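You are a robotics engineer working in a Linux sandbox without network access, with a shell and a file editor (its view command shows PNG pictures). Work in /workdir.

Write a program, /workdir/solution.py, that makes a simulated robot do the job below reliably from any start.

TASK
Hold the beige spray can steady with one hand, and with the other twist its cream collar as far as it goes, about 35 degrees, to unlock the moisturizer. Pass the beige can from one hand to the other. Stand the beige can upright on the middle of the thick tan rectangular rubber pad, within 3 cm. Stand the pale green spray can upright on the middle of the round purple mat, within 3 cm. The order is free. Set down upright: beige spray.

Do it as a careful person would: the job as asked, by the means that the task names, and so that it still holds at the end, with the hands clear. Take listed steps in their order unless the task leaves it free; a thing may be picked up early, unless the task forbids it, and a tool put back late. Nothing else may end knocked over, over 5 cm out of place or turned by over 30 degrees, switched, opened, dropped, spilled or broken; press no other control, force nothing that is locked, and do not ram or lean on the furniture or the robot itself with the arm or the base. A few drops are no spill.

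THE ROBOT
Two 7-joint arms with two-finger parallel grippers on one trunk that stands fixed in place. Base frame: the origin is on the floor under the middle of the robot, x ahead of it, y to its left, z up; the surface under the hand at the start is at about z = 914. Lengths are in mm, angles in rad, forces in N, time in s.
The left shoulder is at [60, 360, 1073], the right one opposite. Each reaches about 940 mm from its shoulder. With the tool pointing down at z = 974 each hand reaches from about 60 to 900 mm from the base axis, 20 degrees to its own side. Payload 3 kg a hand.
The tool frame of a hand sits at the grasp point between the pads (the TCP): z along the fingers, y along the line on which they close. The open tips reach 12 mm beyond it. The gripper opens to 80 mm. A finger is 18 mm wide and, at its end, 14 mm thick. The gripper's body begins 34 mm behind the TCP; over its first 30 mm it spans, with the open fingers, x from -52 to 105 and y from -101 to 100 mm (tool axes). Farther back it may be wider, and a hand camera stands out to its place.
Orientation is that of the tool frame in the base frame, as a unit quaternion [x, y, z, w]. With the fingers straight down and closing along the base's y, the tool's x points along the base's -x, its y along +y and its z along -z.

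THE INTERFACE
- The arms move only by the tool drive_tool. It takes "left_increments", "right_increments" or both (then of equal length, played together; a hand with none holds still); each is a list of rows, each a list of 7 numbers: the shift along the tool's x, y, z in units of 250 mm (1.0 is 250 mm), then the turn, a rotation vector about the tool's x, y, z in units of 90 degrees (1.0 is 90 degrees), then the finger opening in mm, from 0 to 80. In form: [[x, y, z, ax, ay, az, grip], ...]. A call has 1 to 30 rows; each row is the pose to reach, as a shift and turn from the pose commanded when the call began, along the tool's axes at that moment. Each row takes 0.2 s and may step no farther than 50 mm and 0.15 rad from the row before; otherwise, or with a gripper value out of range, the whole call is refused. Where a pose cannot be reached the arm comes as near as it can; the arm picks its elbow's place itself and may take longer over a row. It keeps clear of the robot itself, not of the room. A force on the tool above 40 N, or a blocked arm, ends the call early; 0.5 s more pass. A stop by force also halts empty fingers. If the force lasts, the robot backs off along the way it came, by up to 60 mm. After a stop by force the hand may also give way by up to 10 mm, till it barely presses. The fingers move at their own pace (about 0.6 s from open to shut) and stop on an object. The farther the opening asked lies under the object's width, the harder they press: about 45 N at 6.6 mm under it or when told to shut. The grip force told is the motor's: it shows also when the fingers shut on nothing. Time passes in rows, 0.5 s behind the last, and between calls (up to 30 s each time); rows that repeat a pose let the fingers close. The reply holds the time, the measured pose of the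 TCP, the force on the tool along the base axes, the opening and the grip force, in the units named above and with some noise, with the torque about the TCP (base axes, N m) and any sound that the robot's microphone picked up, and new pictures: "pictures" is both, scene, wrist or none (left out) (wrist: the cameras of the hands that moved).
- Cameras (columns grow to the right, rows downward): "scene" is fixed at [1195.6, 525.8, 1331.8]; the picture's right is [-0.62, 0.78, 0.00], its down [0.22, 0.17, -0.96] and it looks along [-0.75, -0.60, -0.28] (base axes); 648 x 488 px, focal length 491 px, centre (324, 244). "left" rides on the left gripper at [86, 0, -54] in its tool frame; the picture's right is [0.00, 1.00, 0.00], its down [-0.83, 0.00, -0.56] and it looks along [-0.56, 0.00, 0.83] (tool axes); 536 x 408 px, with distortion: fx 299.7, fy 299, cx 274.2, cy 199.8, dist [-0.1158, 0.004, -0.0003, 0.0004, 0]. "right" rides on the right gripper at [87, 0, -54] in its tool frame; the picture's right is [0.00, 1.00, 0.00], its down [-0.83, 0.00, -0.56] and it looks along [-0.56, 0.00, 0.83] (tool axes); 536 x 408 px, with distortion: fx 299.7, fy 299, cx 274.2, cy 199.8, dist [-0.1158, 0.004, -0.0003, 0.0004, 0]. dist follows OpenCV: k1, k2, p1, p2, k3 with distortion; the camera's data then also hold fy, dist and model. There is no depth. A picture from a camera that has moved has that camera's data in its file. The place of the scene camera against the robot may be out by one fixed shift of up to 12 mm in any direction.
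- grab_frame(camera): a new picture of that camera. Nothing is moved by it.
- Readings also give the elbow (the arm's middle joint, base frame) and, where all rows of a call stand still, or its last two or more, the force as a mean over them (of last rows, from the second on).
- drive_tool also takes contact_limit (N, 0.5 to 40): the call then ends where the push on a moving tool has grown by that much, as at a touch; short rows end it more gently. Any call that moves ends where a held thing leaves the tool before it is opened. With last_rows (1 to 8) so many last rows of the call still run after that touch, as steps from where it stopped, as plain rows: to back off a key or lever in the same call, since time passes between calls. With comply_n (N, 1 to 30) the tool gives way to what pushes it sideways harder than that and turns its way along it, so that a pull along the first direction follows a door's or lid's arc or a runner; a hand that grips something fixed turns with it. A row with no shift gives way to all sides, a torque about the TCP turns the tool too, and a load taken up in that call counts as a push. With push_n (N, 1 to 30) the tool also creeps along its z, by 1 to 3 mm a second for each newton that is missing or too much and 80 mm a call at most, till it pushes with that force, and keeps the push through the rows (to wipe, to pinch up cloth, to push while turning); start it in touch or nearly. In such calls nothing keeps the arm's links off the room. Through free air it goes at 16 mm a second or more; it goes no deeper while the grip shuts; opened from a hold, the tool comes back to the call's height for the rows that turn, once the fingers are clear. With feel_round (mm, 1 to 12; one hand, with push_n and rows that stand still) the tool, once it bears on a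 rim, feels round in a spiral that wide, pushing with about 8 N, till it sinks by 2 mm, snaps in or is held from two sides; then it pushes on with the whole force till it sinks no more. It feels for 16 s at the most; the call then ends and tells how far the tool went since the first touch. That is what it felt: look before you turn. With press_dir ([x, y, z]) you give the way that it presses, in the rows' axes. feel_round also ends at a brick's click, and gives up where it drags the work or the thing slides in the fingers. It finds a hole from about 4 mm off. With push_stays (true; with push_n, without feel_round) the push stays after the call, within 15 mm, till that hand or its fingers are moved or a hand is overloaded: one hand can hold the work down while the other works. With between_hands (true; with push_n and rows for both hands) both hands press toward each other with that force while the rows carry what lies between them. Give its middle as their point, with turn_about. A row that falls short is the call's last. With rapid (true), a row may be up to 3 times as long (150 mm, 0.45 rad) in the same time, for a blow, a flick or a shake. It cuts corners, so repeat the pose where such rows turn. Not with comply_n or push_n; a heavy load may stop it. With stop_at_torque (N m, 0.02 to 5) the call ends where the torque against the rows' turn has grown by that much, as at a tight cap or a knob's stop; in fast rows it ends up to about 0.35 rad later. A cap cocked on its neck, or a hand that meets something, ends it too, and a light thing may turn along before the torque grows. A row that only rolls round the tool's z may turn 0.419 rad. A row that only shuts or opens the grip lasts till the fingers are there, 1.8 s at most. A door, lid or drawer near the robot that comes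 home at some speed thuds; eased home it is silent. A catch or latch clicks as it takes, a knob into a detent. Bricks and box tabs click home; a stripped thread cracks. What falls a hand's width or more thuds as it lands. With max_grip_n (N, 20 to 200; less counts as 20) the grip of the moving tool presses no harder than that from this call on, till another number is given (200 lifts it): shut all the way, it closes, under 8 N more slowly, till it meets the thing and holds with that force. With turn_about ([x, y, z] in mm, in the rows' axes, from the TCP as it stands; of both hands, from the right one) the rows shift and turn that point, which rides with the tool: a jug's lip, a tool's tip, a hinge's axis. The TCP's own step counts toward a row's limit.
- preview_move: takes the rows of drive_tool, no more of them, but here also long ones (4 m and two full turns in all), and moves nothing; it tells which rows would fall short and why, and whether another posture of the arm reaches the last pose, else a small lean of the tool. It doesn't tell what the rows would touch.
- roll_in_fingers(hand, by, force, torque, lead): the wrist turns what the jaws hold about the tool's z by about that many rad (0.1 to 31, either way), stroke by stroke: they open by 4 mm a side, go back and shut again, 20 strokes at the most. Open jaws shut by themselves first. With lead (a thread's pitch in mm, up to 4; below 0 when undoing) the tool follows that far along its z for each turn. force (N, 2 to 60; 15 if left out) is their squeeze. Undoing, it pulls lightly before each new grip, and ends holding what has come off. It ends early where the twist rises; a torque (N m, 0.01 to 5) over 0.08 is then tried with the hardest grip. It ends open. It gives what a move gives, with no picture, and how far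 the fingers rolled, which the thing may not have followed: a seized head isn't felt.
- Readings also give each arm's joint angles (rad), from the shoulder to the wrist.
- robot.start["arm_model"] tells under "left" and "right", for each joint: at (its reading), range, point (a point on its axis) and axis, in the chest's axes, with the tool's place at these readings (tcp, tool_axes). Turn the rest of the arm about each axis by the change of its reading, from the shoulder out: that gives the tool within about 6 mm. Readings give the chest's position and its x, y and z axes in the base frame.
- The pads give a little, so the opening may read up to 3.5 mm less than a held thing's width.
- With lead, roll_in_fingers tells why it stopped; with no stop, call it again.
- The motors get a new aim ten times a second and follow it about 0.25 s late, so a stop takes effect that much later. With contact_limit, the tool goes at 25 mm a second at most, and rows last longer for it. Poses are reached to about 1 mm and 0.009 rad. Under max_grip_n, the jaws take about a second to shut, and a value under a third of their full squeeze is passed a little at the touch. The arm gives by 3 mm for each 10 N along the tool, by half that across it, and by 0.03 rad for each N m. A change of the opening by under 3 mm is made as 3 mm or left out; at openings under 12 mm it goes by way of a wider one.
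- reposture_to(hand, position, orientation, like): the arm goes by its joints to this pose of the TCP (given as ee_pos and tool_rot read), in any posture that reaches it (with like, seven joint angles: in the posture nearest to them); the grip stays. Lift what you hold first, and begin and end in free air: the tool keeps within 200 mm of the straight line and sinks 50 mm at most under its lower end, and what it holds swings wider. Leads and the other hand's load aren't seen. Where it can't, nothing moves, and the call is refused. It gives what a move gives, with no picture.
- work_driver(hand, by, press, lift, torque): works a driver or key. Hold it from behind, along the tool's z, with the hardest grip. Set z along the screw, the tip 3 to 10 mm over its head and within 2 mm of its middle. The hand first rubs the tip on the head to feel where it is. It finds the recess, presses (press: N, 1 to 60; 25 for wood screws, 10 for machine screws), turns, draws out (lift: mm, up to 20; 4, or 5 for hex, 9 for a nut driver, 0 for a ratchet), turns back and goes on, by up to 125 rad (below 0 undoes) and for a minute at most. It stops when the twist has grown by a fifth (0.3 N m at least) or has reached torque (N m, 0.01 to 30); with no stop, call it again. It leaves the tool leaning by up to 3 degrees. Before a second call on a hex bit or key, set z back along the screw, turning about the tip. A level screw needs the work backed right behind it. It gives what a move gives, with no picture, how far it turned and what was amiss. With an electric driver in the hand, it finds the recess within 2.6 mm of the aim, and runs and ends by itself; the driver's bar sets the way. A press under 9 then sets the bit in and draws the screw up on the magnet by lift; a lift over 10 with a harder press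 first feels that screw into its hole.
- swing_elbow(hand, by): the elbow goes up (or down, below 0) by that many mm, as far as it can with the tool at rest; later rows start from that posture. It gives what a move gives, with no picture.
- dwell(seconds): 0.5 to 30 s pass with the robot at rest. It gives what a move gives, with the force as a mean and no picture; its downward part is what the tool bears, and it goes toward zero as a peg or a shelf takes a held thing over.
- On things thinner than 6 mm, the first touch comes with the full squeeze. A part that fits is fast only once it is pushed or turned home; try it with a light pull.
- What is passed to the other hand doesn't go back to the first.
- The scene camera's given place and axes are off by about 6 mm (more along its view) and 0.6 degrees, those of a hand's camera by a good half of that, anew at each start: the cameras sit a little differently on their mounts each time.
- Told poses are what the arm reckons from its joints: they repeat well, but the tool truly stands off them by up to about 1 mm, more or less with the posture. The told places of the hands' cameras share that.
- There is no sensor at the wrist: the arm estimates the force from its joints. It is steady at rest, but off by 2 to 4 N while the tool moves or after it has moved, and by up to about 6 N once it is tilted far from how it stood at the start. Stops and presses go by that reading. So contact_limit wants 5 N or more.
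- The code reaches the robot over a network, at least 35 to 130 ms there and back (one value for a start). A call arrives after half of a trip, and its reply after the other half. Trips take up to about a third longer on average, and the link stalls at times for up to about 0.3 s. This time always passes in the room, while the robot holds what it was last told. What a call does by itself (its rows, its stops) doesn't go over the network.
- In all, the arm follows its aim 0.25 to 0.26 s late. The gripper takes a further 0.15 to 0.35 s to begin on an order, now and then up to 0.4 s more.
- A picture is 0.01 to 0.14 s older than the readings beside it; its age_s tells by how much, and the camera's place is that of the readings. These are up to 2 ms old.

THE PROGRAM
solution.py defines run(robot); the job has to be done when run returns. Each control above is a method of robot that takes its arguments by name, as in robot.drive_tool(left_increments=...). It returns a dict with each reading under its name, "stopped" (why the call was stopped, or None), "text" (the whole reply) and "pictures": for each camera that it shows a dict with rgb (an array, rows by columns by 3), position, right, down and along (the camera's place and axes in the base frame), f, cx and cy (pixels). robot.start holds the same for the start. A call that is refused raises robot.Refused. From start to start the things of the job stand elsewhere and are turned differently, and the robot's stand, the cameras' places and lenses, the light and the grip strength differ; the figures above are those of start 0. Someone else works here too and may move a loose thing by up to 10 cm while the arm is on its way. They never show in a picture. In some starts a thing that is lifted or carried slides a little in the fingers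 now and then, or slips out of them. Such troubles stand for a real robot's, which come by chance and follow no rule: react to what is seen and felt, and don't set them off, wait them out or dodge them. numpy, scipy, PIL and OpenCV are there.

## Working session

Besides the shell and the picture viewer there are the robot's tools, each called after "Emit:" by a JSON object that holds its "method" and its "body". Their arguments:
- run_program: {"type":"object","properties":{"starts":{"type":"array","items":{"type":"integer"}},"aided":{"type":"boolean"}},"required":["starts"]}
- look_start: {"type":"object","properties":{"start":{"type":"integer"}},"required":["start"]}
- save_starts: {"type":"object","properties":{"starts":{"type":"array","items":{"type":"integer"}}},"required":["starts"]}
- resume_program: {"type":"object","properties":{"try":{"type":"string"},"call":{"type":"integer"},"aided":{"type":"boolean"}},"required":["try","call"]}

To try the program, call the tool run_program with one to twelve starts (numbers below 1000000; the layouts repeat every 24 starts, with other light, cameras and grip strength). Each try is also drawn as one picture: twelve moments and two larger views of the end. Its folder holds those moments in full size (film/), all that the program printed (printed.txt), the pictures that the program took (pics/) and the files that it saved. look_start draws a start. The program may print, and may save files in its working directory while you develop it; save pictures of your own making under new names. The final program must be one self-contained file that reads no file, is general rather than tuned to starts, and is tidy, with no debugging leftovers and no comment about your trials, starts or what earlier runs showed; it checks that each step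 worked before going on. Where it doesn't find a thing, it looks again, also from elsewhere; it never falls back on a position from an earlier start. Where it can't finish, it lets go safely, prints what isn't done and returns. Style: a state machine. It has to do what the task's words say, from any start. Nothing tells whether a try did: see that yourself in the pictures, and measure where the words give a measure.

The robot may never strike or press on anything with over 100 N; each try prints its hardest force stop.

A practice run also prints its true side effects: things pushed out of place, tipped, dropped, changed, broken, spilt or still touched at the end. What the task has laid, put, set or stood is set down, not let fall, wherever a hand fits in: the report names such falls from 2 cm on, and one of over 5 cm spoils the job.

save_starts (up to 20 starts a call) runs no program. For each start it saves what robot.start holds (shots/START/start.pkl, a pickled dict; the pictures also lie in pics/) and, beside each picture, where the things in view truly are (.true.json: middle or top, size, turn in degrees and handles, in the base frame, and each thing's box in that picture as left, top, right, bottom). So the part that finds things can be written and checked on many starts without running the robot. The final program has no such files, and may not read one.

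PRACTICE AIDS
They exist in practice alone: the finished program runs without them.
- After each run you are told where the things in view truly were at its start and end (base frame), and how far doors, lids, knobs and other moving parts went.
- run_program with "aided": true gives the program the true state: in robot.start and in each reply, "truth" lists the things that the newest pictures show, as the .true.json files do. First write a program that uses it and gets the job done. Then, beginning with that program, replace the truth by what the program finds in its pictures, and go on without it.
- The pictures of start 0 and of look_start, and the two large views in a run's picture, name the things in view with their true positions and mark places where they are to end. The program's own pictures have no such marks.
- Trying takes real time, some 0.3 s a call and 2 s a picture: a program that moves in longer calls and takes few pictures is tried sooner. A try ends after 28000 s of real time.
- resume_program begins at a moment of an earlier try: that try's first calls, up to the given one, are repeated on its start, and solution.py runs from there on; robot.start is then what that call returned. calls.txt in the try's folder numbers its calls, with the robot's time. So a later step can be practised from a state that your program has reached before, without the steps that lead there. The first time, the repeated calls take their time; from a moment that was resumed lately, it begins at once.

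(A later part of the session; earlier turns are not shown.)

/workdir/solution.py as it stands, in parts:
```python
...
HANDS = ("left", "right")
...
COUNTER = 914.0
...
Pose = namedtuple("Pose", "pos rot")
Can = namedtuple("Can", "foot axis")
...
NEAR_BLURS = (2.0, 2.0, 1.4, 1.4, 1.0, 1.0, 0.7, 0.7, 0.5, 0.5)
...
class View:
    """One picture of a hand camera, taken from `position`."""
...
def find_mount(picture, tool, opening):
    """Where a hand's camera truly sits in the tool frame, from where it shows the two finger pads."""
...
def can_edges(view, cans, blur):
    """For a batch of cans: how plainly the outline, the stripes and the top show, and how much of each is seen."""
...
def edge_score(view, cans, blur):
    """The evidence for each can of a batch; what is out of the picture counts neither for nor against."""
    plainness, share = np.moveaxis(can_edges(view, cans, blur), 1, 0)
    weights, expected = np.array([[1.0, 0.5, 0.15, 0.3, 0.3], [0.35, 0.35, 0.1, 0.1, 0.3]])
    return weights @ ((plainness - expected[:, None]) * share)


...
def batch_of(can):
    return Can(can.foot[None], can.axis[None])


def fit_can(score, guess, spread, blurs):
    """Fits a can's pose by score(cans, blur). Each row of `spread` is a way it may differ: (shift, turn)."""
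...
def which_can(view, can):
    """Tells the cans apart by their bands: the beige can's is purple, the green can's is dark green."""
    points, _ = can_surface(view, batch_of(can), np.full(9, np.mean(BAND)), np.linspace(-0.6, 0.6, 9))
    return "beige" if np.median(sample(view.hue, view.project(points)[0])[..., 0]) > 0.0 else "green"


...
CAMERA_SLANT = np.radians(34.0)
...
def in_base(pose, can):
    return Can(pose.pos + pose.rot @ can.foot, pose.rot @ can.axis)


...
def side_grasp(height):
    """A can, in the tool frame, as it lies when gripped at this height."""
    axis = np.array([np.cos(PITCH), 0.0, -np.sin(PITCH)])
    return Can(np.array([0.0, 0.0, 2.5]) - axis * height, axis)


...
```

Emit:
{"method": "run_program", "body": {"starts": [7116,7117,7118,7119,7120,7121,7122,7123,7124,7125,7126,7127], "aided": false}}

```text
start 7116: the program ran to its end; ended at 165 s after 127 calls; force stops 0; side effects: none; picture: runs/014_start7116/film.png
truly, at the start (base frame, mm): moisturizer spray middle [332.0, 56.0, 1009.0], turned 3.0 degrees; spray collar middle [332.0, 56.0, 1111.0], turned to 0.0 degrees (shut 0.0, open 35.0); silicone swatch pad middle [593.0, 194.0, 920.0], turned -103.0 degrees; aloe moisturizer spray middle [786.0, 107.0, 1009.0], turned 62.0 degrees; silicone trivet middle [907.0, 392.0, 918.0], turned -102.0 degrees; spray button middle [332.0, 56.0, 1126.0], slid to -0.0 (shut 0.0, open 4.0); aloe spray button middle [786.0, 107.0, 1126.0], slid to -0.0 (shut 0.0, open 4.0); aloe spray collar middle [786.0, 107.0, 1111.0], turned to 0.0 degrees (shut 0.0, open 35.0)
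truly, at the end (base frame, mm): moisturizer spray middle [589.0, 191.0, 1021.0], turned -44.0 degrees; spray collar middle [589.0, 191.0, 1123.0], turned to 35.0 degrees (shut 0.0, open 35.0); silicone swatch pad middle [593.0, 194.0, 920.0], turned -103.0 degrees; aloe moisturizer spray middle [900.0, 389.0, 1018.0], turned 98.0 degrees; silicone trivet middle [907.0, 392.0, 918.0], turned -102.0 degrees; spray button middle [589.0, 191.0, 1138.0], slid to -0.0 (shut 0.0, open 4.0)
truly, parts that move: spray collar turns from 0 (shut) to 35 (open) degrees: 0 at the start, 0 to 35 on the way, 35 at the end; spray button slides from 0 (shut) to 4 (open) mm: -0 at the start, -0 to -0 on the way, -0 at the end; aloe spray button slides from 0 (shut) to 4 (open) mm: -0 at the start, -0 to -0 on the way, -0 at the end; aloe spray collar turns from 0 (shut) to 35 (open) degrees: 0 at the start, 0 to 0 on the way, 0 at the end; peninsula drawer slides from 0 (shut) to 390 (open) mm: 0 at the start, 0 to 0 on the way, 0 at the end
Done: beige can 2 mm from the middle of the pad, green can 6 mm from the middle of the mat

start 7117: the program ran to its end; ended at 154 s after 114 calls; force stops 0; side effects: none; picture: runs/014_start7117/film.png
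truly, at the start (base frame, mm): moisturizer spray middle [422.0, -269.0, 1009.0], turned -96.0 degrees; spray collar middle [422.0, -269.0, 1111.0], turned to 0.0 degrees (shut 0.0, open 35.0); silicone swatch pad middle [389.0, -4.0, 920.0], turned -30.0 degrees; aloe moisturizer spray middle [880.0, 103.0, 1009.0], turned 93.0 degrees; silicone trivet middle [687.0, 182.0, 918.0], turned 128.0 degrees; spray button middle [422.0, -269.0, 1126.0], slid to -0.0 (shut 0.0, open 4.0)
truly, at the end (base frame, mm): moisturizer spray middle [389.0, -8.0, 1021.0], turned -101.0 degrees; spray collar middle [389.0, -8.0, 1123.0], turned to 35.0 degrees (shut 0.0, open 35.0); silicone swatch pad middle [389.0, -4.0, 920.0], turned -30.0 degrees; aloe moisturizer spray middle [688.0, 184.0, 1018.0], turned 66.0 degrees; silicone trivet middle [687.0, 182.0, 918.0], turned 128.0 degrees; spray button middle [389.0, -8.0, 1138.0], slid to -0.0 (shut 0.0, open 4.0); aloe spray button middle [688.0, 184.0, 1135.0], slid to -0.0 (shut 0.0, open 4.0); aloe spray collar middle [688.0, 184.0, 1120.0], turned to 0.0 degrees (shut 0.0, open 35.0)
truly, parts that move: spray collar turns from 0 (shut) to 35 (open) degrees: 0 at the start, 0 to 35 on the way, 35 at the end; spray button slides from 0 (shut) to 4 (open) mm: -0 at the start, -0 to -0 on the way, -0 at the end; aloe spray button slides from 0 (shut) to 4 (open) mm: -0 at the start, -0 to -0 on the way, -0 at the end; aloe spray collar turns from 0 (shut) to 35 (open) degrees: 0 at the start, 0 to 0 on the way, 0 at the end; peninsula drawer slides from 0 (shut) to 390 (open) mm: 0 at the start, 0 to 0 on the way, 0 at the end
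Done: beige can 1 mm from the middle of the pad, green can 1 mm from the middle of the mat

start 7118: the program ran to its end; ended at 146 s after 106 calls; force stops 0; side effects: none; picture: runs/014_start7118/film.png
truly, at the start (base frame, mm): moisturizer spray middle [381.0, -223.0, 1009.0], turned -63.0 degrees; spray collar middle [381.0, -223.0, 1111.0], turned to 0.0 degrees (shut 0.0, open 35.0); silicone swatch pad middle [441.0, 16.0, 920.0], turned 176.0 degrees; aloe moisturizer spray middle [566.0, 185.0, 1009.0], turned 51.0 degrees; silicone trivet middle [686.0, 253.0, 918.0], turned 81.0 degrees; spray button middle [381.0, -223.0, 1126.0], slid to -0.0 (shut 0.0, open 4.0); aloe spray button middle [566.0, 185.0, 1126.0], slid to -0.0 (shut 0.0, open 4.0); aloe spray collar middle [566.0, 185.0, 1111.0], turned to 0.0 degrees (shut 0.0, open 35.0)
truly, at the end (base frame, mm): moisturizer spray middle [440.0, 16.0, 1021.0], turned -91.0 degrees; spray collar middle [440.0, 16.0, 1123.0], turned to 35.0 degrees (shut 0.0, open 35.0); silicone swatch pad middle [441.0, 16.0, 920.0], turned 176.0 degrees; aloe moisturizer spray middle [688.0, 255.0, 1018.0], turned 76.0 degrees; silicone trivet middle [686.0, 253.0, 918.0], turned 81.0 degrees; aloe spray button middle [688.0, 255.0, 1135.0], slid to -0.0 (shut 0.0, open 4.0); spray button middle [440.0, 16.0, 1138.0], slid to -0.0 (shut 0.0, open 4.0); aloe spray collar middle [688.0, 255.0, 1120.0], turned to 0.0 degrees (shut 0.0, open 35.0)
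truly, parts that move: spray collar turns from 0 (shut) to 35 (open) degrees: 0 at the start, 0 to 35 on the way, 35 at the end; spray button slides from 0 (shut) to 4 (open) mm: -0 at the start, -0 to -0 on the way, -0 at the end; aloe spray button slides from 0 (shut) to 4 (open) mm: -0 at the start, -0 to -0 on the way, -0 at the end; aloe spray collar turns from 0 (shut) to 35 (open) degrees: 0 at the start, 0 to 0 on the way, 0 at the end; dishwasher start button slides from 0 (shut) to 2 (open) mm: -0 at the start, -0 to -0 on the way, -0 at the end; peninsula drawer slides from 0 (shut) to 390 (open) mm: 0 at the start, 0 to 0 on the way, 0 at the end
Done: beige can 1 mm from the middle of the pad, green can 2 mm from the middle of the mat

start 7119: the program ran to its end; ended at 158 s after 120 calls; force stops 0; side effects: none; picture: runs/014_start7119/film.png
truly, at the start (base frame, mm): moisturizer spray middle [572.0, -270.0, 1009.0], turned -167.0 degrees; spray collar middle [572.0, -270.0, 1111.0], turned to 0.0 degrees (shut 0.0, open 35.0); silicone swatch pad middle [390.0, -108.0, 920.0], turned 122.0 degrees; aloe moisturizer spray middle [620.0, 187.0, 1009.0], turned 71.0 degrees; silicone trivet middle [902.0, 32.0, 918.0], turned 133.0 degrees; spray button middle [572.0, -270.0, 1126.0], slid to -0.0 (shut 0.0, open 4.0); aloe spray button middle [620.0, 187.0, 1126.0], slid to -0.0 (shut 0.0, open 4.0)
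truly, at the end (base frame, mm): moisturizer spray middle [392.0, -109.0, 1021.0], turned -152.0 degrees; spray collar middle [392.0, -109.0, 1123.0], turned to 35.0 degrees (shut 0.0, open 35.0); silicone swatch pad middle [390.0, -108.0, 920.0], turned 122.0 degrees; aloe moisturizer spray middle [906.0, 32.0, 1018.0], turned 111.0 degrees; silicone trivet middle [902.0, 32.0, 918.0], turned 133.0 degrees; spray button middle [392.0, -109.0, 1138.0], slid to -0.0 (shut 0.0, open 4.0)
truly, parts that move: spray collar turns from 0 (shut) to 35 (open) degrees: 0 at the start, 0 to 35 on the way, 35 at the end; spray button slides from 0 (shut) to 4 (open) mm: -0 at the start, -0 to -0 on the way, -0 at the end; aloe spray button slides from 0 (shut) to 4 (open) mm: -0 at the start, -0 to -0 on the way, -0 at the end; aloe spray collar turns from 0 (shut) to 35 (open) degrees: 0 at the start, 0 to 0 on the way, 0 at the end; peninsula drawer slides from 0 (shut) to 390 (open) mm: 0 at the start, 0 to 0 on the way, 0 at the end
Done: beige can 4 mm from the middle of the pad, green can 6 mm from the middle of the mat

start 7120: the program ran to its end; ended at 190 s after 139 calls; force stops 0; side effects: none; picture: runs/014_start7120/film.png
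truly, at the start (base frame, mm): moisturizer spray middle [450.0, -297.0, 1009.0], turned -12.0 degrees; spray collar middle [450.0, -297.0, 1111.0], turned to 0.0 degrees (shut 0.0, open 35.0); silicone swatch pad middle [400.0, -10.0, 920.0], turned -24.0 degrees; aloe moisturizer spray middle [544.0, 127.0, 1009.0], turned -83.0 degrees; silicone trivet middle [653.0, 286.0, 918.0], turned 145.0 degrees; spray button middle [450.0, -297.0, 1126.0], slid to -0.0 (shut 0.0, open 4.0); aloe spray button middle [544.0, 127.0, 1126.0], slid to -0.0 (shut 0.0, open 4.0); aloe spray collar middle [544.0, 127.0, 1111.0], turned to 0.0 degrees (shut 0.0, open 35.0)
truly, at the end (base frame, mm): moisturizer spray middle [399.0, -8.0, 1021.0], turned -12.0 degrees; spray collar middle [399.0, -8.0, 1123.0], turned to 35.0 degrees (shut 0.0, open 35.0); silicone swatch pad middle [400.0, -10.0, 920.0], turned -24.0 degrees; aloe moisturizer spray middle [648.0, 287.0, 1018.0], turned -65.0 degrees; silicone trivet middle [653.0, 286.0, 918.0], turned 145.0 degrees; aloe spray button middle [648.0, 287.0, 1135.0], slid to -0.0 (shut 0.0, open 4.0); spray button middle [399.0, -8.0, 1137.0], slid to -0.0 (shut 0.0, open 4.0); aloe spray collar middle [648.0, 287.0, 1120.0], turned to 0.0 degrees (shut 0.0, open 35.0)
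truly, parts that move: spray collar turns from 0 (shut) to 35 (open) degrees: 0 at the start, 0 to 35 on the way, 35 at the end; spray button slides from 0 (shut) to 4 (open) mm: -0 at the start, -0 to -0 on the way, -0 at the end; aloe spray button slides from 0 (shut) to 4 (open) mm: -0 at the start, -0 to -0 on the way, -0 at the end; aloe spray collar turns from 0 (shut) to 35 (open) degrees: 0 at the start, 0 to 0 on the way, 0 at the end; peninsula drawer slides from 0 (shut) to 390 (open) mm: 0 at the start, 0 to 0 on the way, 0 at the end
Done: beige can 2 mm from the middle of the pad, green can 6 mm from the middle of the mat

start 7121: the program ran to its end; ended at 174 s after 123 calls; force stops 0; side effects: none; picture: runs/014_start7121/film.png
truly, at the start (base frame, mm): moisturizer spray middle [485.0, -126.0, 1009.0], turned -67.0 degrees; spray collar middle [485.0, -126.0, 1111.0], turned to 0.0 degrees (shut 0.0, open 35.0); silicone swatch pad middle [381.0, -22.0, 920.0], turned -52.0 degrees; aloe moisturizer spray middle [785.0, 219.0, 1009.0], turned 126.0 degrees; silicone trivet middle [837.0, 377.0, 918.0], turned -9.0 degrees; spray button middle [485.0, -126.0, 1126.0], slid to -0.0 (shut 0.0, open 4.0); aloe spray button middle [785.0, 219.0, 1126.0], slid to -0.0 (shut 0.0, open 4.0); aloe spray collar middle [785.0, 219.0, 1111.0], turned to 0.0 degrees (shut 0.0, open 35.0)
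truly, at the end (base frame, mm): moisturizer spray middle [376.0, -20.0, 1021.0], turned -71.0 degrees; spray collar middle [376.0, -20.0, 1123.0], turned to 35.0 degrees (shut 0.0, open 35.0); silicone swatch pad middle [381.0, -22.0, 920.0], turned -52.0 degrees; aloe moisturizer spray middle [829.0, 374.0, 1018.0], turned 138.0 degrees; silicone trivet middle [837.0, 377.0, 918.0], turned -9.0 degrees; spray button middle [376.0, -20.0, 1138.0], slid to -0.0 (shut 0.0, open 4.0)
truly, parts that move: spray collar turns from 0 (shut) to 35 (open) degrees: 0 at the start, 0 to 35 on the way, 35 at the end; spray button slides from 0 (shut) to 4 (open) mm: -0 at the start, -0 to -0 on the way, -0 at the end; aloe spray button slides from 0 (shut) to 4 (open) mm: -0 at the start, -0 to -0 on the way, -0 at the end; aloe spray collar turns from 0 (shut) to 35 (open) degrees: 0 at the start, 0 to 0 on the way, 0 at the end; peninsula drawer slides from 0 (shut) to 390 (open) mm: 0 at the start, 0 to 0 on the way, 0 at the end
Done: beige can 4 mm from the middle of the pad, green can 7 mm from the middle of the mat

start 7122: the program ran to its end; ended at 165 s after 122 calls; force stops 0; side effects: none; picture: runs/014_start7122/film.png
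truly, at the start (base frame, mm): moisturizer spray middle [554.0, -185.0, 1009.0], turned -33.0 degrees; spray collar middle [554.0, -185.0, 1111.0], turned to 0.0 degrees (shut 0.0, open 35.0); silicone swatch pad middle [414.0, -76.0, 920.0], turned -32.0 degrees; aloe moisturizer spray middle [651.0, -65.0, 1009.0], turned 48.0 degrees; silicone trivet middle [791.0, 312.0, 918.0], turned 16.0 degrees; aloe spray button middle [651.0, -65.0, 1126.0], slid to -0.0 (shut 0.0, open 4.0); aloe spray collar middle [651.0, -65.0, 1111.0], turned to 0.0 degrees (shut 0.0, open 35.0); spray button middle [554.0, -185.0, 1126.0], slid to -0.0 (shut 0.0, open 4.0)
truly, at the end (base frame, mm): moisturizer spray middle [415.0, -76.0, 1021.0], turned -28.0 degrees; spray collar middle [415.0, -76.0, 1123.0], turned to 35.0 degrees (shut 0.0, open 35.0); silicone swatch pad middle [414.0, -76.0, 920.0], turned -32.0 degrees; aloe moisturizer spray middle [792.0, 307.0, 1018.0], turned 80.0 degrees; silicone trivet middle [791.0, 312.0, 918.0], turned 16.0 degrees; spray button middle [415.0, -76.0, 1138.0], slid to -0.0 (shut 0.0, open 4.0); aloe spray button middle [792.0, 307.0, 1135.0], slid to -0.0 (shut 0.0, open 4.0); aloe spray collar middle [792.0, 307.0, 1120.0], turned to 0.0 degrees (shut 0.0, open 35.0)
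truly, parts that move: spray collar turns from 0 (shut) to 35 (open) degrees: 0 at the start, 0 to 35 on the way, 35 at the end; aloe spray button slides from 0 (shut) to 4 (open) mm: -0 at the start, -0 to -0 on the way, -0 at the end; aloe spray collar turns from 0 (shut) to 35 (open) degrees: 0 at the start, 0 to 0 on the way, 0 at the end; spray button slides from 0 (shut) to 4 (open) mm: -0 at the start, -0 to -0 on the way, -0 at the end; peninsula drawer slides from 0 (shut) to 390 (open) mm: 0 at the start, 0 to 0 on the way, 0 at the end
Done: beige can 2 mm from the middle of the pad, green can 7 mm from the middle of the mat

start 7123: the program ran to its end; ended at 160 s after 114 calls; force stops 0; side effects: none; picture: runs/014_start7123/film.png
truly, at the start (base frame, mm): moisturizer spray middle [414.0, -268.0, 1009.0], turned 91.0 degrees; spray collar middle [414.0, -268.0, 1111.0], turned to 0.0 degrees (shut 0.0, open 35.0); silicone swatch pad middle [337.0, -91.0, 920.0], turned 99.0 degrees; aloe moisturizer spray middle [598.0, 25.0, 1009.0], turned 28.0 degrees; silicone trivet middle [677.0, 275.0, 918.0], turned 79.0 degrees; spray button middle [414.0, -268.0, 1126.0], slid to -0.0 (shut 0.0, open 4.0); aloe spray button middle [598.0, 25.0, 1126.0], slid to -0.0 (shut 0.0, open 4.0); aloe spray collar middle [598.0, 25.0, 1111.0], turned to 0.0 degrees (shut 0.0, open 35.0)
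truly, at the end (base frame, mm): moisturizer spray middle [337.0, -92.0, 1021.0], turned 87.0 degrees; spray collar middle [337.0, -92.0, 1123.0], turned to 35.0 degrees (shut 0.0, open 35.0); silicone swatch pad middle [337.0, -91.0, 920.0], turned 99.0 degrees; aloe moisturizer spray middle [677.0, 271.0, 1018.0], turned 52.0 degrees; silicone trivet middle [677.0, 275.0, 918.0], turned 79.0 degrees; aloe spray button middle [677.0, 271.0, 1134.0], slid to -0.0 (shut 0.0, open 4.0); spray button middle [337.0, -92.0, 1137.0], slid to -0.0 (shut 0.0, open 4.0); aloe spray collar middle [677.0, 271.0, 1120.0], turned to 0.0 degrees (shut 0.0, open 35.0)
truly, parts that move: spray collar turns from 0 (shut) to 35 (open) degrees: 0 at the start, 0 to 35 on the way, 35 at the end; spray button slides from 0 (shut) to 4 (open) mm: -0 at the start, -0 to -0 on the way, -0 at the end; aloe spray button slides from 0 (shut) to 4 (open) mm: -0 at the start, -0 to -0 on the way, -0 at the end; aloe spray collar turns from 0 (shut) to 35 (open) degrees: 0 at the start, 0 to 0 on the way, 0 at the end; peninsula drawer slides from 0 (shut) to 390 (open) mm: 0 at the start, 0 to 0 on the way, 0 at the end
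Done: beige can 1 mm from the middle of the pad, green can 7 mm from the middle of the mat

start 7124: the program ran to its end; ended at 167 s after 130 calls; force stops 0; side effects: none; picture: runs/014_start7124/film.png
truly, at the start (base frame, mm): moisturizer spray middle [445.0, -291.0, 1009.0], turned -117.0 degrees; spray collar middle [445.0, -291.0, 1111.0], turned to 0.0 degrees (shut 0.0, open 35.0); silicone swatch pad middle [494.0, 51.0, 920.0], turned -146.0 degrees; aloe moisturizer spray middle [566.0, 185.0, 1009.0], turned 176.0 degrees; silicone trivet middle [870.0, 329.0, 918.0], turned -111.0 degrees; spray button middle [445.0, -291.0, 1126.0], slid to -0.0 (shut 0.0, open 4.0); aloe spray button middle [566.0, 185.0, 1126.0], slid to -0.0 (shut 0.0, open 4.0); aloe spray collar middle [566.0, 185.0, 1111.0], turned to 0.0 degrees (shut 0.0, open 35.0)
truly, at the end (base frame, mm): moisturizer spray middle [495.0, 51.0, 1021.0], turned -125.0 degrees; spray collar middle [495.0, 51.0, 1123.0], turned to 35.0 degrees (shut 0.0, open 35.0); silicone swatch pad middle [494.0, 51.0, 920.0], turned -146.0 degrees; aloe moisturizer spray middle [876.0, 334.0, 1018.0], turned -137.0 degrees; silicone trivet middle [870.0, 329.0, 918.0], turned -111.0 degrees; spray button middle [495.0, 51.0, 1138.0], slid to -0.0 (shut 0.0, open 4.0)
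truly, parts that move: spray collar turns from 0 (shut) to 35 (open) degrees: 0 at the start, 0 to 35 on the way, 35 at the end; spray button slides from 0 (shut) to 4 (open) mm: -0 at the start, -0 to -0 on the way, -0 at the end; aloe spray button slides from 0 (shut) to 4 (open) mm: -0 at the start, -0 to -0 on the way, -0 at the end; aloe spray collar turns from 0 (shut) to 35 (open) degrees: 0 at the start, 0 to 0 on the way, 0 at the end; peninsula drawer slides from 0 (shut) to 390 (open) mm: 0 at the start, 0 to 0 on the way, 0 at the end
Done: beige can 1 mm from the middle of the pad, green can 7 mm from the middle of the mat

start 7125: the program ran to its end; ended at 180 s after 131 calls; force stops 0; side effects: none; picture: runs/014_start7125/film.png
truly, at the start (base frame, mm): moisturizer spray middle [494.0, -125.0, 1009.0], turned -53.0 degrees; spray collar middle [494.0, -125.0, 1111.0], turned to 0.0 degrees (shut 0.0, open 35.0); silicone swatch pad middle [503.0, 104.0, 920.0], turned 153.0 degrees; aloe moisturizer spray middle [702.0, 371.0, 1009.0], turned -72.0 degrees; silicone trivet middle [897.0, 381.0, 918.0], turned -173.0 degrees; spray button middle [494.0, -125.0, 1126.0], slid to -0.0 (shut 0.0, open 4.0); aloe spray button middle [702.0, 371.0, 1126.0], slid to -0.0 (shut 0.0, open 4.0); aloe spray collar middle [702.0, 371.0, 1111.0], turned to 0.0 degrees (shut 0.0, open 35.0)
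truly, at the end (base frame, mm): moisturizer spray middle [502.0, 103.0, 1021.0], turned -53.0 degrees; spray collar middle [502.0, 103.0, 1123.0], turned to 35.0 degrees (shut 0.0, open 35.0); silicone swatch pad middle [503.0, 104.0, 920.0], turned 153.0 degrees; aloe moisturizer spray middle [896.0, 379.0, 1018.0], turned -41.0 degrees; silicone trivet middle [897.0, 381.0, 918.0], turned -173.0 degrees; spray button middle [502.0, 103.0, 1138.0], slid to -0.0 (shut 0.0, open 4.0)
truly, parts that move: spray collar turns from 0 (shut) to 35 (open) degrees: 0 at the start, 0 to 35 on the way, 35 at the end; spray button slides from 0 (shut) to 4 (open) mm: -0 at the start, -0 to -0 on the way, -0 at the end; aloe spray button slides from 0 (shut) to 4 (open) mm: -0 at the start, -0 to -0 on the way, -0 at the end; aloe spray collar turns from 0 (shut) to 35 (open) degrees: 0 at the start, 0 to 0 on the way, 0 at the end; dishwasher start button slides from 0 (shut) to 2 (open) mm: -0 at the start, -0 to -0 on the way, -0 at the end; peninsula drawer slides from 0 (shut) to 390 (open) mm: 0 at the start, 0 to 0 on the way, 0 at the end
Done: beige can 1 mm from the middle of the pad, green can 2 mm from the middle of the mat

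start 7126: the program ran to its end; ended at 173 s after 127 calls; force stops 0; side effects: none; picture: runs/014_start7126/film.png
truly, at the start (base frame, mm): moisturizer spray middle [368.0, -60.0, 1009.0], turned -8.0 degrees; spray collar middle [368.0, -60.0, 1111.0], turned to 0.0 degrees (shut 0.0, open 35.0); silicone swatch pad middle [578.0, 25.0, 920.0], turned -68.0 degrees; aloe moisturizer spray middle [724.0, 260.0, 1009.0], turned 149.0 degrees; silicone trivet middle [841.0, 192.0, 918.0], turned -19.0 degrees; spray button middle [368.0, -60.0, 1126.0], slid to -0.0 (shut 0.0, open 4.0)
truly, at the end (base frame, mm): moisturizer spray middle [578.0, 24.0, 1021.0], turned -38.0 degrees; spray collar middle [578.0, 24.0, 1123.0], turned to 35.0 degrees (shut 0.0, open 35.0); silicone swatch pad middle [578.0, 25.0, 920.0], turned -68.0 degrees; aloe moisturizer spray middle [840.0, 185.0, 1018.0], turned 145.0 degrees; silicone trivet middle [841.0, 192.0, 918.0], turned -19.0 degrees; spray button middle [578.0, 24.0, 1138.0], slid to -0.0 (shut 0.0, open 4.0)
truly, parts that move: spray collar turns from 0 (shut) to 35 (open) degrees: 0 at the start, 0 to 35 on the way, 35 at the end; spray button slides from 0 (shut) to 4 (open) mm: -0 at the start, -0 to -0 on the way, -0 at the end; aloe spray collar turns from 0 (shut) to 35 (open) degrees: 0 at the start, 0 to 0 on the way, 0 at the end; aloe spray button slides from 0 (shut) to 4 (open) mm: -0 at the start, -0 to -0 on the way, -0 at the end; peninsula drawer slides from 0 (shut) to 390 (open) mm: 0 at the start, 0 to 0 on the way, 0 at the end
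Done: beige can 2 mm from the middle of the pad, green can 8 mm from the middle of the mat

start 7127: the program ran to its end; ended at 148 s after 110 calls; force stops 0; side effects: none; picture: runs/014_start7127/film.png
truly, at the start (base frame, mm): moisturizer spray middle [477.0, -226.0, 1009.0], turned -120.0 degrees; spray collar middle [477.0, -226.0, 1111.0], turned to 0.0 degrees (shut 0.0, open 35.0); silicone swatch pad middle [348.0, -62.0, 920.0], turned 72.0 degrees; aloe moisturizer spray middle [590.0, 257.0, 1009.0], turned -79.0 degrees; silicone trivet middle [778.0, 337.0, 918.0], turned -130.0 degrees; spray button middle [477.0, -226.0, 1126.0], slid to -0.0 (shut 0.0, open 4.0); aloe spray button middle [590.0, 257.0, 1126.0], slid to -0.0 (shut 0.0, open 4.0)
truly, at the end (base frame, mm): moisturizer spray middle [348.0, -63.0, 1021.0], turned -111.0 degrees; spray collar middle [348.0, -63.0, 1123.0], turned to 35.0 degrees (shut 0.0, open 35.0); silicone swatch pad middle [348.0, -62.0, 920.0], turned 72.0 degrees; aloe moisturizer spray middle [779.0, 333.0, 1018.0], turned -55.0 degrees; silicone trivet middle [778.0, 337.0, 918.0], turned -130.0 degrees; spray button middle [348.0, -63.0, 1137.0], slid to -0.0 (shut 0.0, open 4.0); aloe spray button middle [779.0, 333.0, 1134.0], slid to -0.0 (shut 0.0, open 4.0); aloe spray collar middle [779.0, 333.0, 1120.0], turned to 0.0 degrees (shut 0.0, open 35.0)
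truly, parts that move: spray collar turns from 0 (shut) to 35 (open) degrees: 0 at the start, 0 to 35 on the way, 35 at the end; spray button slides from 0 (shut) to 4 (open) mm: -0 at the start, -0 to -0 on the way, -0 at the end; aloe spray button slides from 0 (shut) to 4 (open) mm: -0 at the start, -0 to -0 on the way, -0 at the end; aloe spray collar turns from 0 (shut) to 35 (open) degrees: 0 at the start, 0 to 0 on the way, 0 at the end; dishwasher start button slides from 0 (shut) to 2 (open) mm: -0 at the start, -0 to -0 on the way, -0 at the end
Done: beige can 2 mm from the middle of the pad, green can 4 mm from the middle of the mat
```

```bash
cd /workdir; md5sum solution.py; ls runs/013_start7115 ; ls runs/013_start7115/pics | head -6; ls runs/013_start7115/film; head -c 2500 runs/013_start7115/calls.txt; f=$(ls runs/013_start7115/pics/*.json | sed -n 10p); echo; cat $f | head -c 900
```

```text
64109fbd717351ec229421f9ed89e4d8  solution.py
calls.txt
film
film.png
pics
printed.txt
solution.py
000_left.json
000_left.png
000_right.json
000_right.png
000_scene.json
000_scene.png
00_0s.png
01_13s.png
02_29s.png
03_40s.png
04_51s.png
05_70s.png
06_81s.png
07_97s.png
08_107s.png
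09_122s.png
10_150s.png
11_169s.png
1 0.3 s grab_frame
2 1.4 s grab_frame
3 5.7 s drive_tool
4 5.8 s grab_frame
5 12.7 s drive_tool
6 12.8 s grab_frame
7 14.5 s drive_tool
8 14.6 s grab_frame
9 16.2 s drive_tool
10 16.3 s grab_frame
11 17.8 s drive_tool
12 17.9 s grab_frame
13 19.8 s drive_tool
14 19.9 s grab_frame
15 22.3 s drive_tool
16 22.3 s grab_frame
17 24.0 s drive_tool
18 24.1 s grab_frame
19 25.7 s drive_tool
20 25.8 s grab_frame
21 27.5 s drive_tool
22 27.6 s grab_frame
23 29.2 s drive_tool
24 29.3 s grab_frame
25 31.1 s drive_tool
26 31.2 s grab_frame
27 32.8 s drive_tool
28 32.9 s grab_frame
29 34.6 s drive_tool
30 34.7 s grab_frame
31 36.3 s drive_tool
32 36.4 s grab_frame
33 38.1 s drive_tool
34 38.3 s grab_frame
35 40.0 s drive_tool
36 40.1 s grab_frame
37 41.7 s drive_tool
38 41.8 s grab_frame
39 43.4 s drive_tool
40 43.5 s grab_frame
41 45.1 s drive_tool
42 45.2 s grab_frame
43 45.7 s grab_frame
44 45.8 s grab_frame
45 51.2 s drive_tool
46 51.3 s grab_frame
47 52.9 s drive_tool
48 55.4 s drive_tool
49 56.4 s drive_tool
50 56.5 s grab_frame
51 62.9 s drive_tool
52 63.0 s grab_frame
53 69.7 s drive_tool
54 69.8 s grab_frame
55 71.5 s drive_tool
56 71.5 s grab_frame
57 73.2 s drive_tool
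58 73.3 s grab_frame
59 74.9 s drive_tool
60 75.0 s grab_frame
61 76.8 s drive_tool
62 76.9 s grab_frame
63 79.4 s drive_tool
64 79.5 s grab_frame
65 81.0 s drive_tool
66 81.1 s grab_frame
67 82.8 s drive_tool
68 82.8 s grab_frame
69 84.5 s drive_tool
70 84.6 s grab_frame
71 86.2 s drive_tool
72 86.3 s grab_frame
73 87.9 s drive_tool
74 88.0 s grab_frame
75 89.6 s drive_tool
76 89.7 s grab_frame
77 91.4 s drive_tool
78 91.5 s grab_frame
79 93.1 s drive_tool
80 93.2 s grab_frame
81 94.8 s drive_tool
82 95.0 s grab_frame
83 96.6 s drive_tool
84 96.7 s grab_frame
85 98.3 s drive_tool
86 98.4 s grab_frame
87 100.0 s drive_tool
88 100.1 s grab_frame
89 101.8 s drive_tool
90 101.9 s grab_frame
91 103.5 s drive_tool
92 103.5 s grab_frame
93 107.0 s drive_tool
94 107.1 s grab_frame
95 110.2 s drive_tool
96 112.4 s drive_tool
97 112.5 s grab_frame
98 114.5 s drive_tool
99 116.1 s drive_tool
100 117.5 s drive_tool
101 120.4 s drive_tool
102 121.8 s drive_tool
103 123.5 s drive_tool
104 123.6 s grab_frame
105 125.3 s drive_tool
106 125.3 s grab_frame
107 127.0 s drive_tool
108 127.0 s grab_frame
109 134.1 s drive_tool
110 135.3 s drive_tool
111 135.3 s grab_frame
112 138.3 s drive_tool
113 140.0 s drive_tool
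114 140.1 s grab_frame
115 141.8 s drive_tool
116 144.4 s drive_tool
117 150.3 s drive_tool
118 150
{"position": [869.8, 59.4, 1104.2], "right": [-0.7947, -0.6069, 0.0003], "down": [-0.376, 0.4921, -0.7852], "along": [0.4763, -0.6242, -0.6193], "f": 299.7, "cx": 274.2, "cy": 199.8, "fy": 299.0, "dist": [-0.1158, 0.004, -0.0003, 0.0004, 0], "model": "radial", "age_s": 0.077}
```

```bash
cd /workdir/dev; cat > slides.py <<'E'
import sys,glob,json,os,re
sys.path.insert(0,'/workdir')
from solution import *
from PIL import Image
c,s=np.cos(CAMERA_SLANT),np.sin(CAMERA_SLANT)
M=np.array([[0,1,0],[-c,0,-s],[-s,0,c]]).T
def load(f):
    p=json.load(open(f)); p['rgb']=np.array(Image.open(f[:-5]+'.png').convert('RGB'))
    A=np.array([p['right'],p['down'],p['along']]).T
    R=Rotation.from_matrix(A@M.T).as_matrix()
    return p,Pose(np.array(p['position'])-R@np.array([86.5,0,-54]),R)
for d in sorted(glob.glob('/workdir/runs/%s_start*'%sys.argv[1])):
    out=[]
    for hand in HANDS:
        fs=sorted(glob.glob(d+'/pics/*_%s.json'%hand))
        p,t=load(fs[0]); m=find_mount(p,t,80.0); seq=[]
        for f in fs[1:]:
            p,t=load(f)
            if t.rot[2,0]<0.95: continue
            v=View(p,t.pos+t.rot@m)
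            hs=np.arange(60,172,1.0); cs=[];H=[]
            for h in hs:
                for a in (-3,0,3):
                    g=side_grasp(h); cs.append(in_base(t,Can(g.foot+(0,0,a),g.axis))); H.append(h)
            b=Can(np.array([x.foot for x in cs]),np.array([x.axis for x in cs]))
            sc=edge_score(v,b,1.4); i=sc.argmax()
            can=fit_can(partial(edge_score,v),cs[i],np.diag([2,2,2,.02,.02,0.001]),NEAR_BLURS)
            e=can_edges(v,batch_of(can),0.7)[...,0].prod(axis=1)
            if e[0]>0.3 and e[1]>0.45:
                h=(t.pos-can.foot)@can.axis
                if not seq or abs(h-seq[-1][1])>3.5: seq.append((int(os.path.basename(f)[:3]),h,which_can(v,can)[0],can.foot[2]-COUNTER))
        out.append(hand[0]+' '+' '.join('%d:%s%.0f(z%.0f)'%(n,w,h,z) for n,h,w,z in seq))
    print(d[-4:],' | '.join(out),flush=True)
E
(OMP_NUM_THREADS=1 python slides.py 013 > /tmp/s13.txt 2>&1 &); OMP_NUM_THREADS=1 python slides.py 014 > /tmp/s14.txt 2>&1; sleep 20; cat /tmp/s13.txt /tmp/s14.txt; cat /workdir/runs/01[34]_start*/printed.txt | cut -c1-5 | sort | uniq -c
python - <<'E'
import numpy as np
b=[(2,-3),(0,-2),(-2,1),(0,-4),(-4,-5),(0,-5),(-2,-6),(3,-6),(-2,-4),(0,0),(-3,-4),(-4,-3),(-4,-3),(0,-4),(-1,0),(2,-1),(-1,2),(-5,2),(1,0),(0,-1),(1,0),(-1,-1),(0,-1),(0,-1)]
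g=[(-1,4),(-4,1),(-1,5),(0,-2),(3,-5),(-2,-7),(-2,-4),(-4,0),(7,-6),(-1,0),(-5,-2),(-3,-2),(-7,-3),(1,2),(2,2),(4,0),(-5,1),(-8,-3),(1,-5),(0,-4),(6,5),(-1,-2),(-1,-7),(1,-4)]
print(np.hypot(*np.array(b).T).max(),np.hypot(*np.array(g).T).max())
E
```

```text
7104 l 17:g100(z-0) | r 61:b112(z-0)
7105 l 14:g101(z0) 19:g119(z25) | r 72:b111(z0)
7106 l 15:g99(z1) | r 72:b111(z43)
7107 l 19:g100(z-1) | r 74:b111(z44)
7108 l 17:g101(z0) | r 59:b112(z0) 105:b117(z37)
7109 l 21:g101(z-0) | r 62:b111(z0)
7110 l 15:g100(z0) | r 63:g89(z30) 67:b112(z-0)
7111 l 19:g101(z-1) | r 61:b113(z-1)
7112 l 17:g100(z1) | r 75:b112(z-0)
7113 l 14:g100(z0) | r 56:b111(z0)
7114 l 17:g99(z1) | r 61:b112(z-0) 96:b116(z39)
7115 l 19:g101(z43) | r 73:b112(z-0)
7116 l 16:g100(z0) | r 75:b111(z-2)
7117 l 19:g101(z43) | r 84:b112(z44)
7118 l 14:g101(z-0) | r 54:b111(z0)
7119 l 15:g101(z-0) | r 73:b112(z0)
7120 l 15:g100(z1) 20:g116(z27) 22:g157(z3) 42:g99(z1) | r 91:b112(z-0)
7121 l 15:g100(z0) | r 59:b111(z1) 63:b126(z28) 84:b112(z-0)
7122 l 15:g99(z1) | r 80:b111(z0)
7123 l 17:g99(z0) | r 74:b111(z44)
7124 l 15:g100(z0) | r 74:b112(z-1) 93:b116(z40)
7125 l 15:g101(z0) | r 61:b112(z-0)
7126 l 17:g100(z1) | r 58:b113(z-1)
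7127 l 45:g100(z10) | r 72:b113(z42)
     24 Done:
6.708203932499369 9.219544457292887
```

View /workdir/runs/014_start7120/film.png

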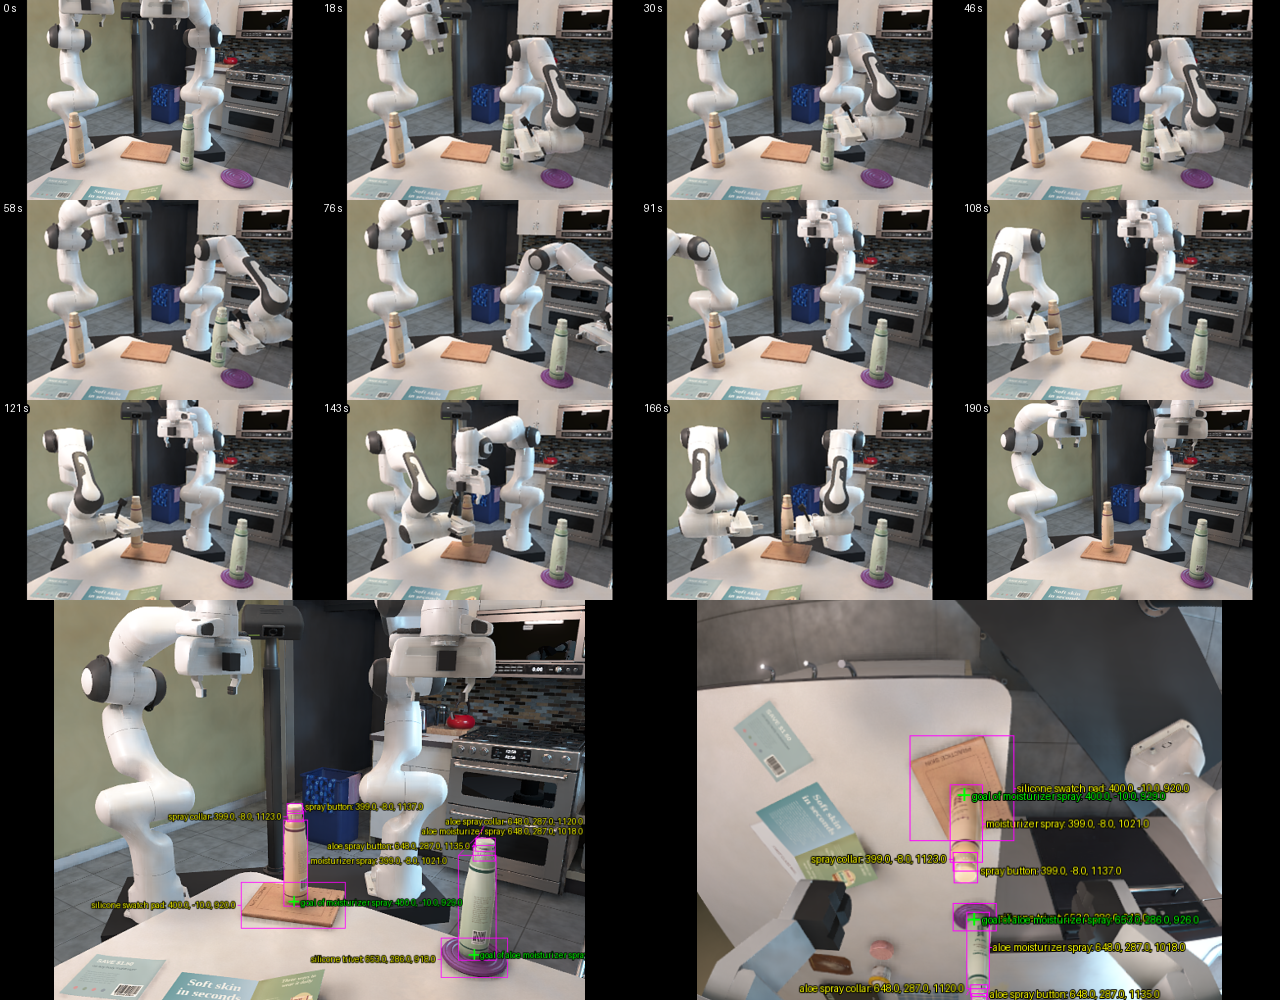

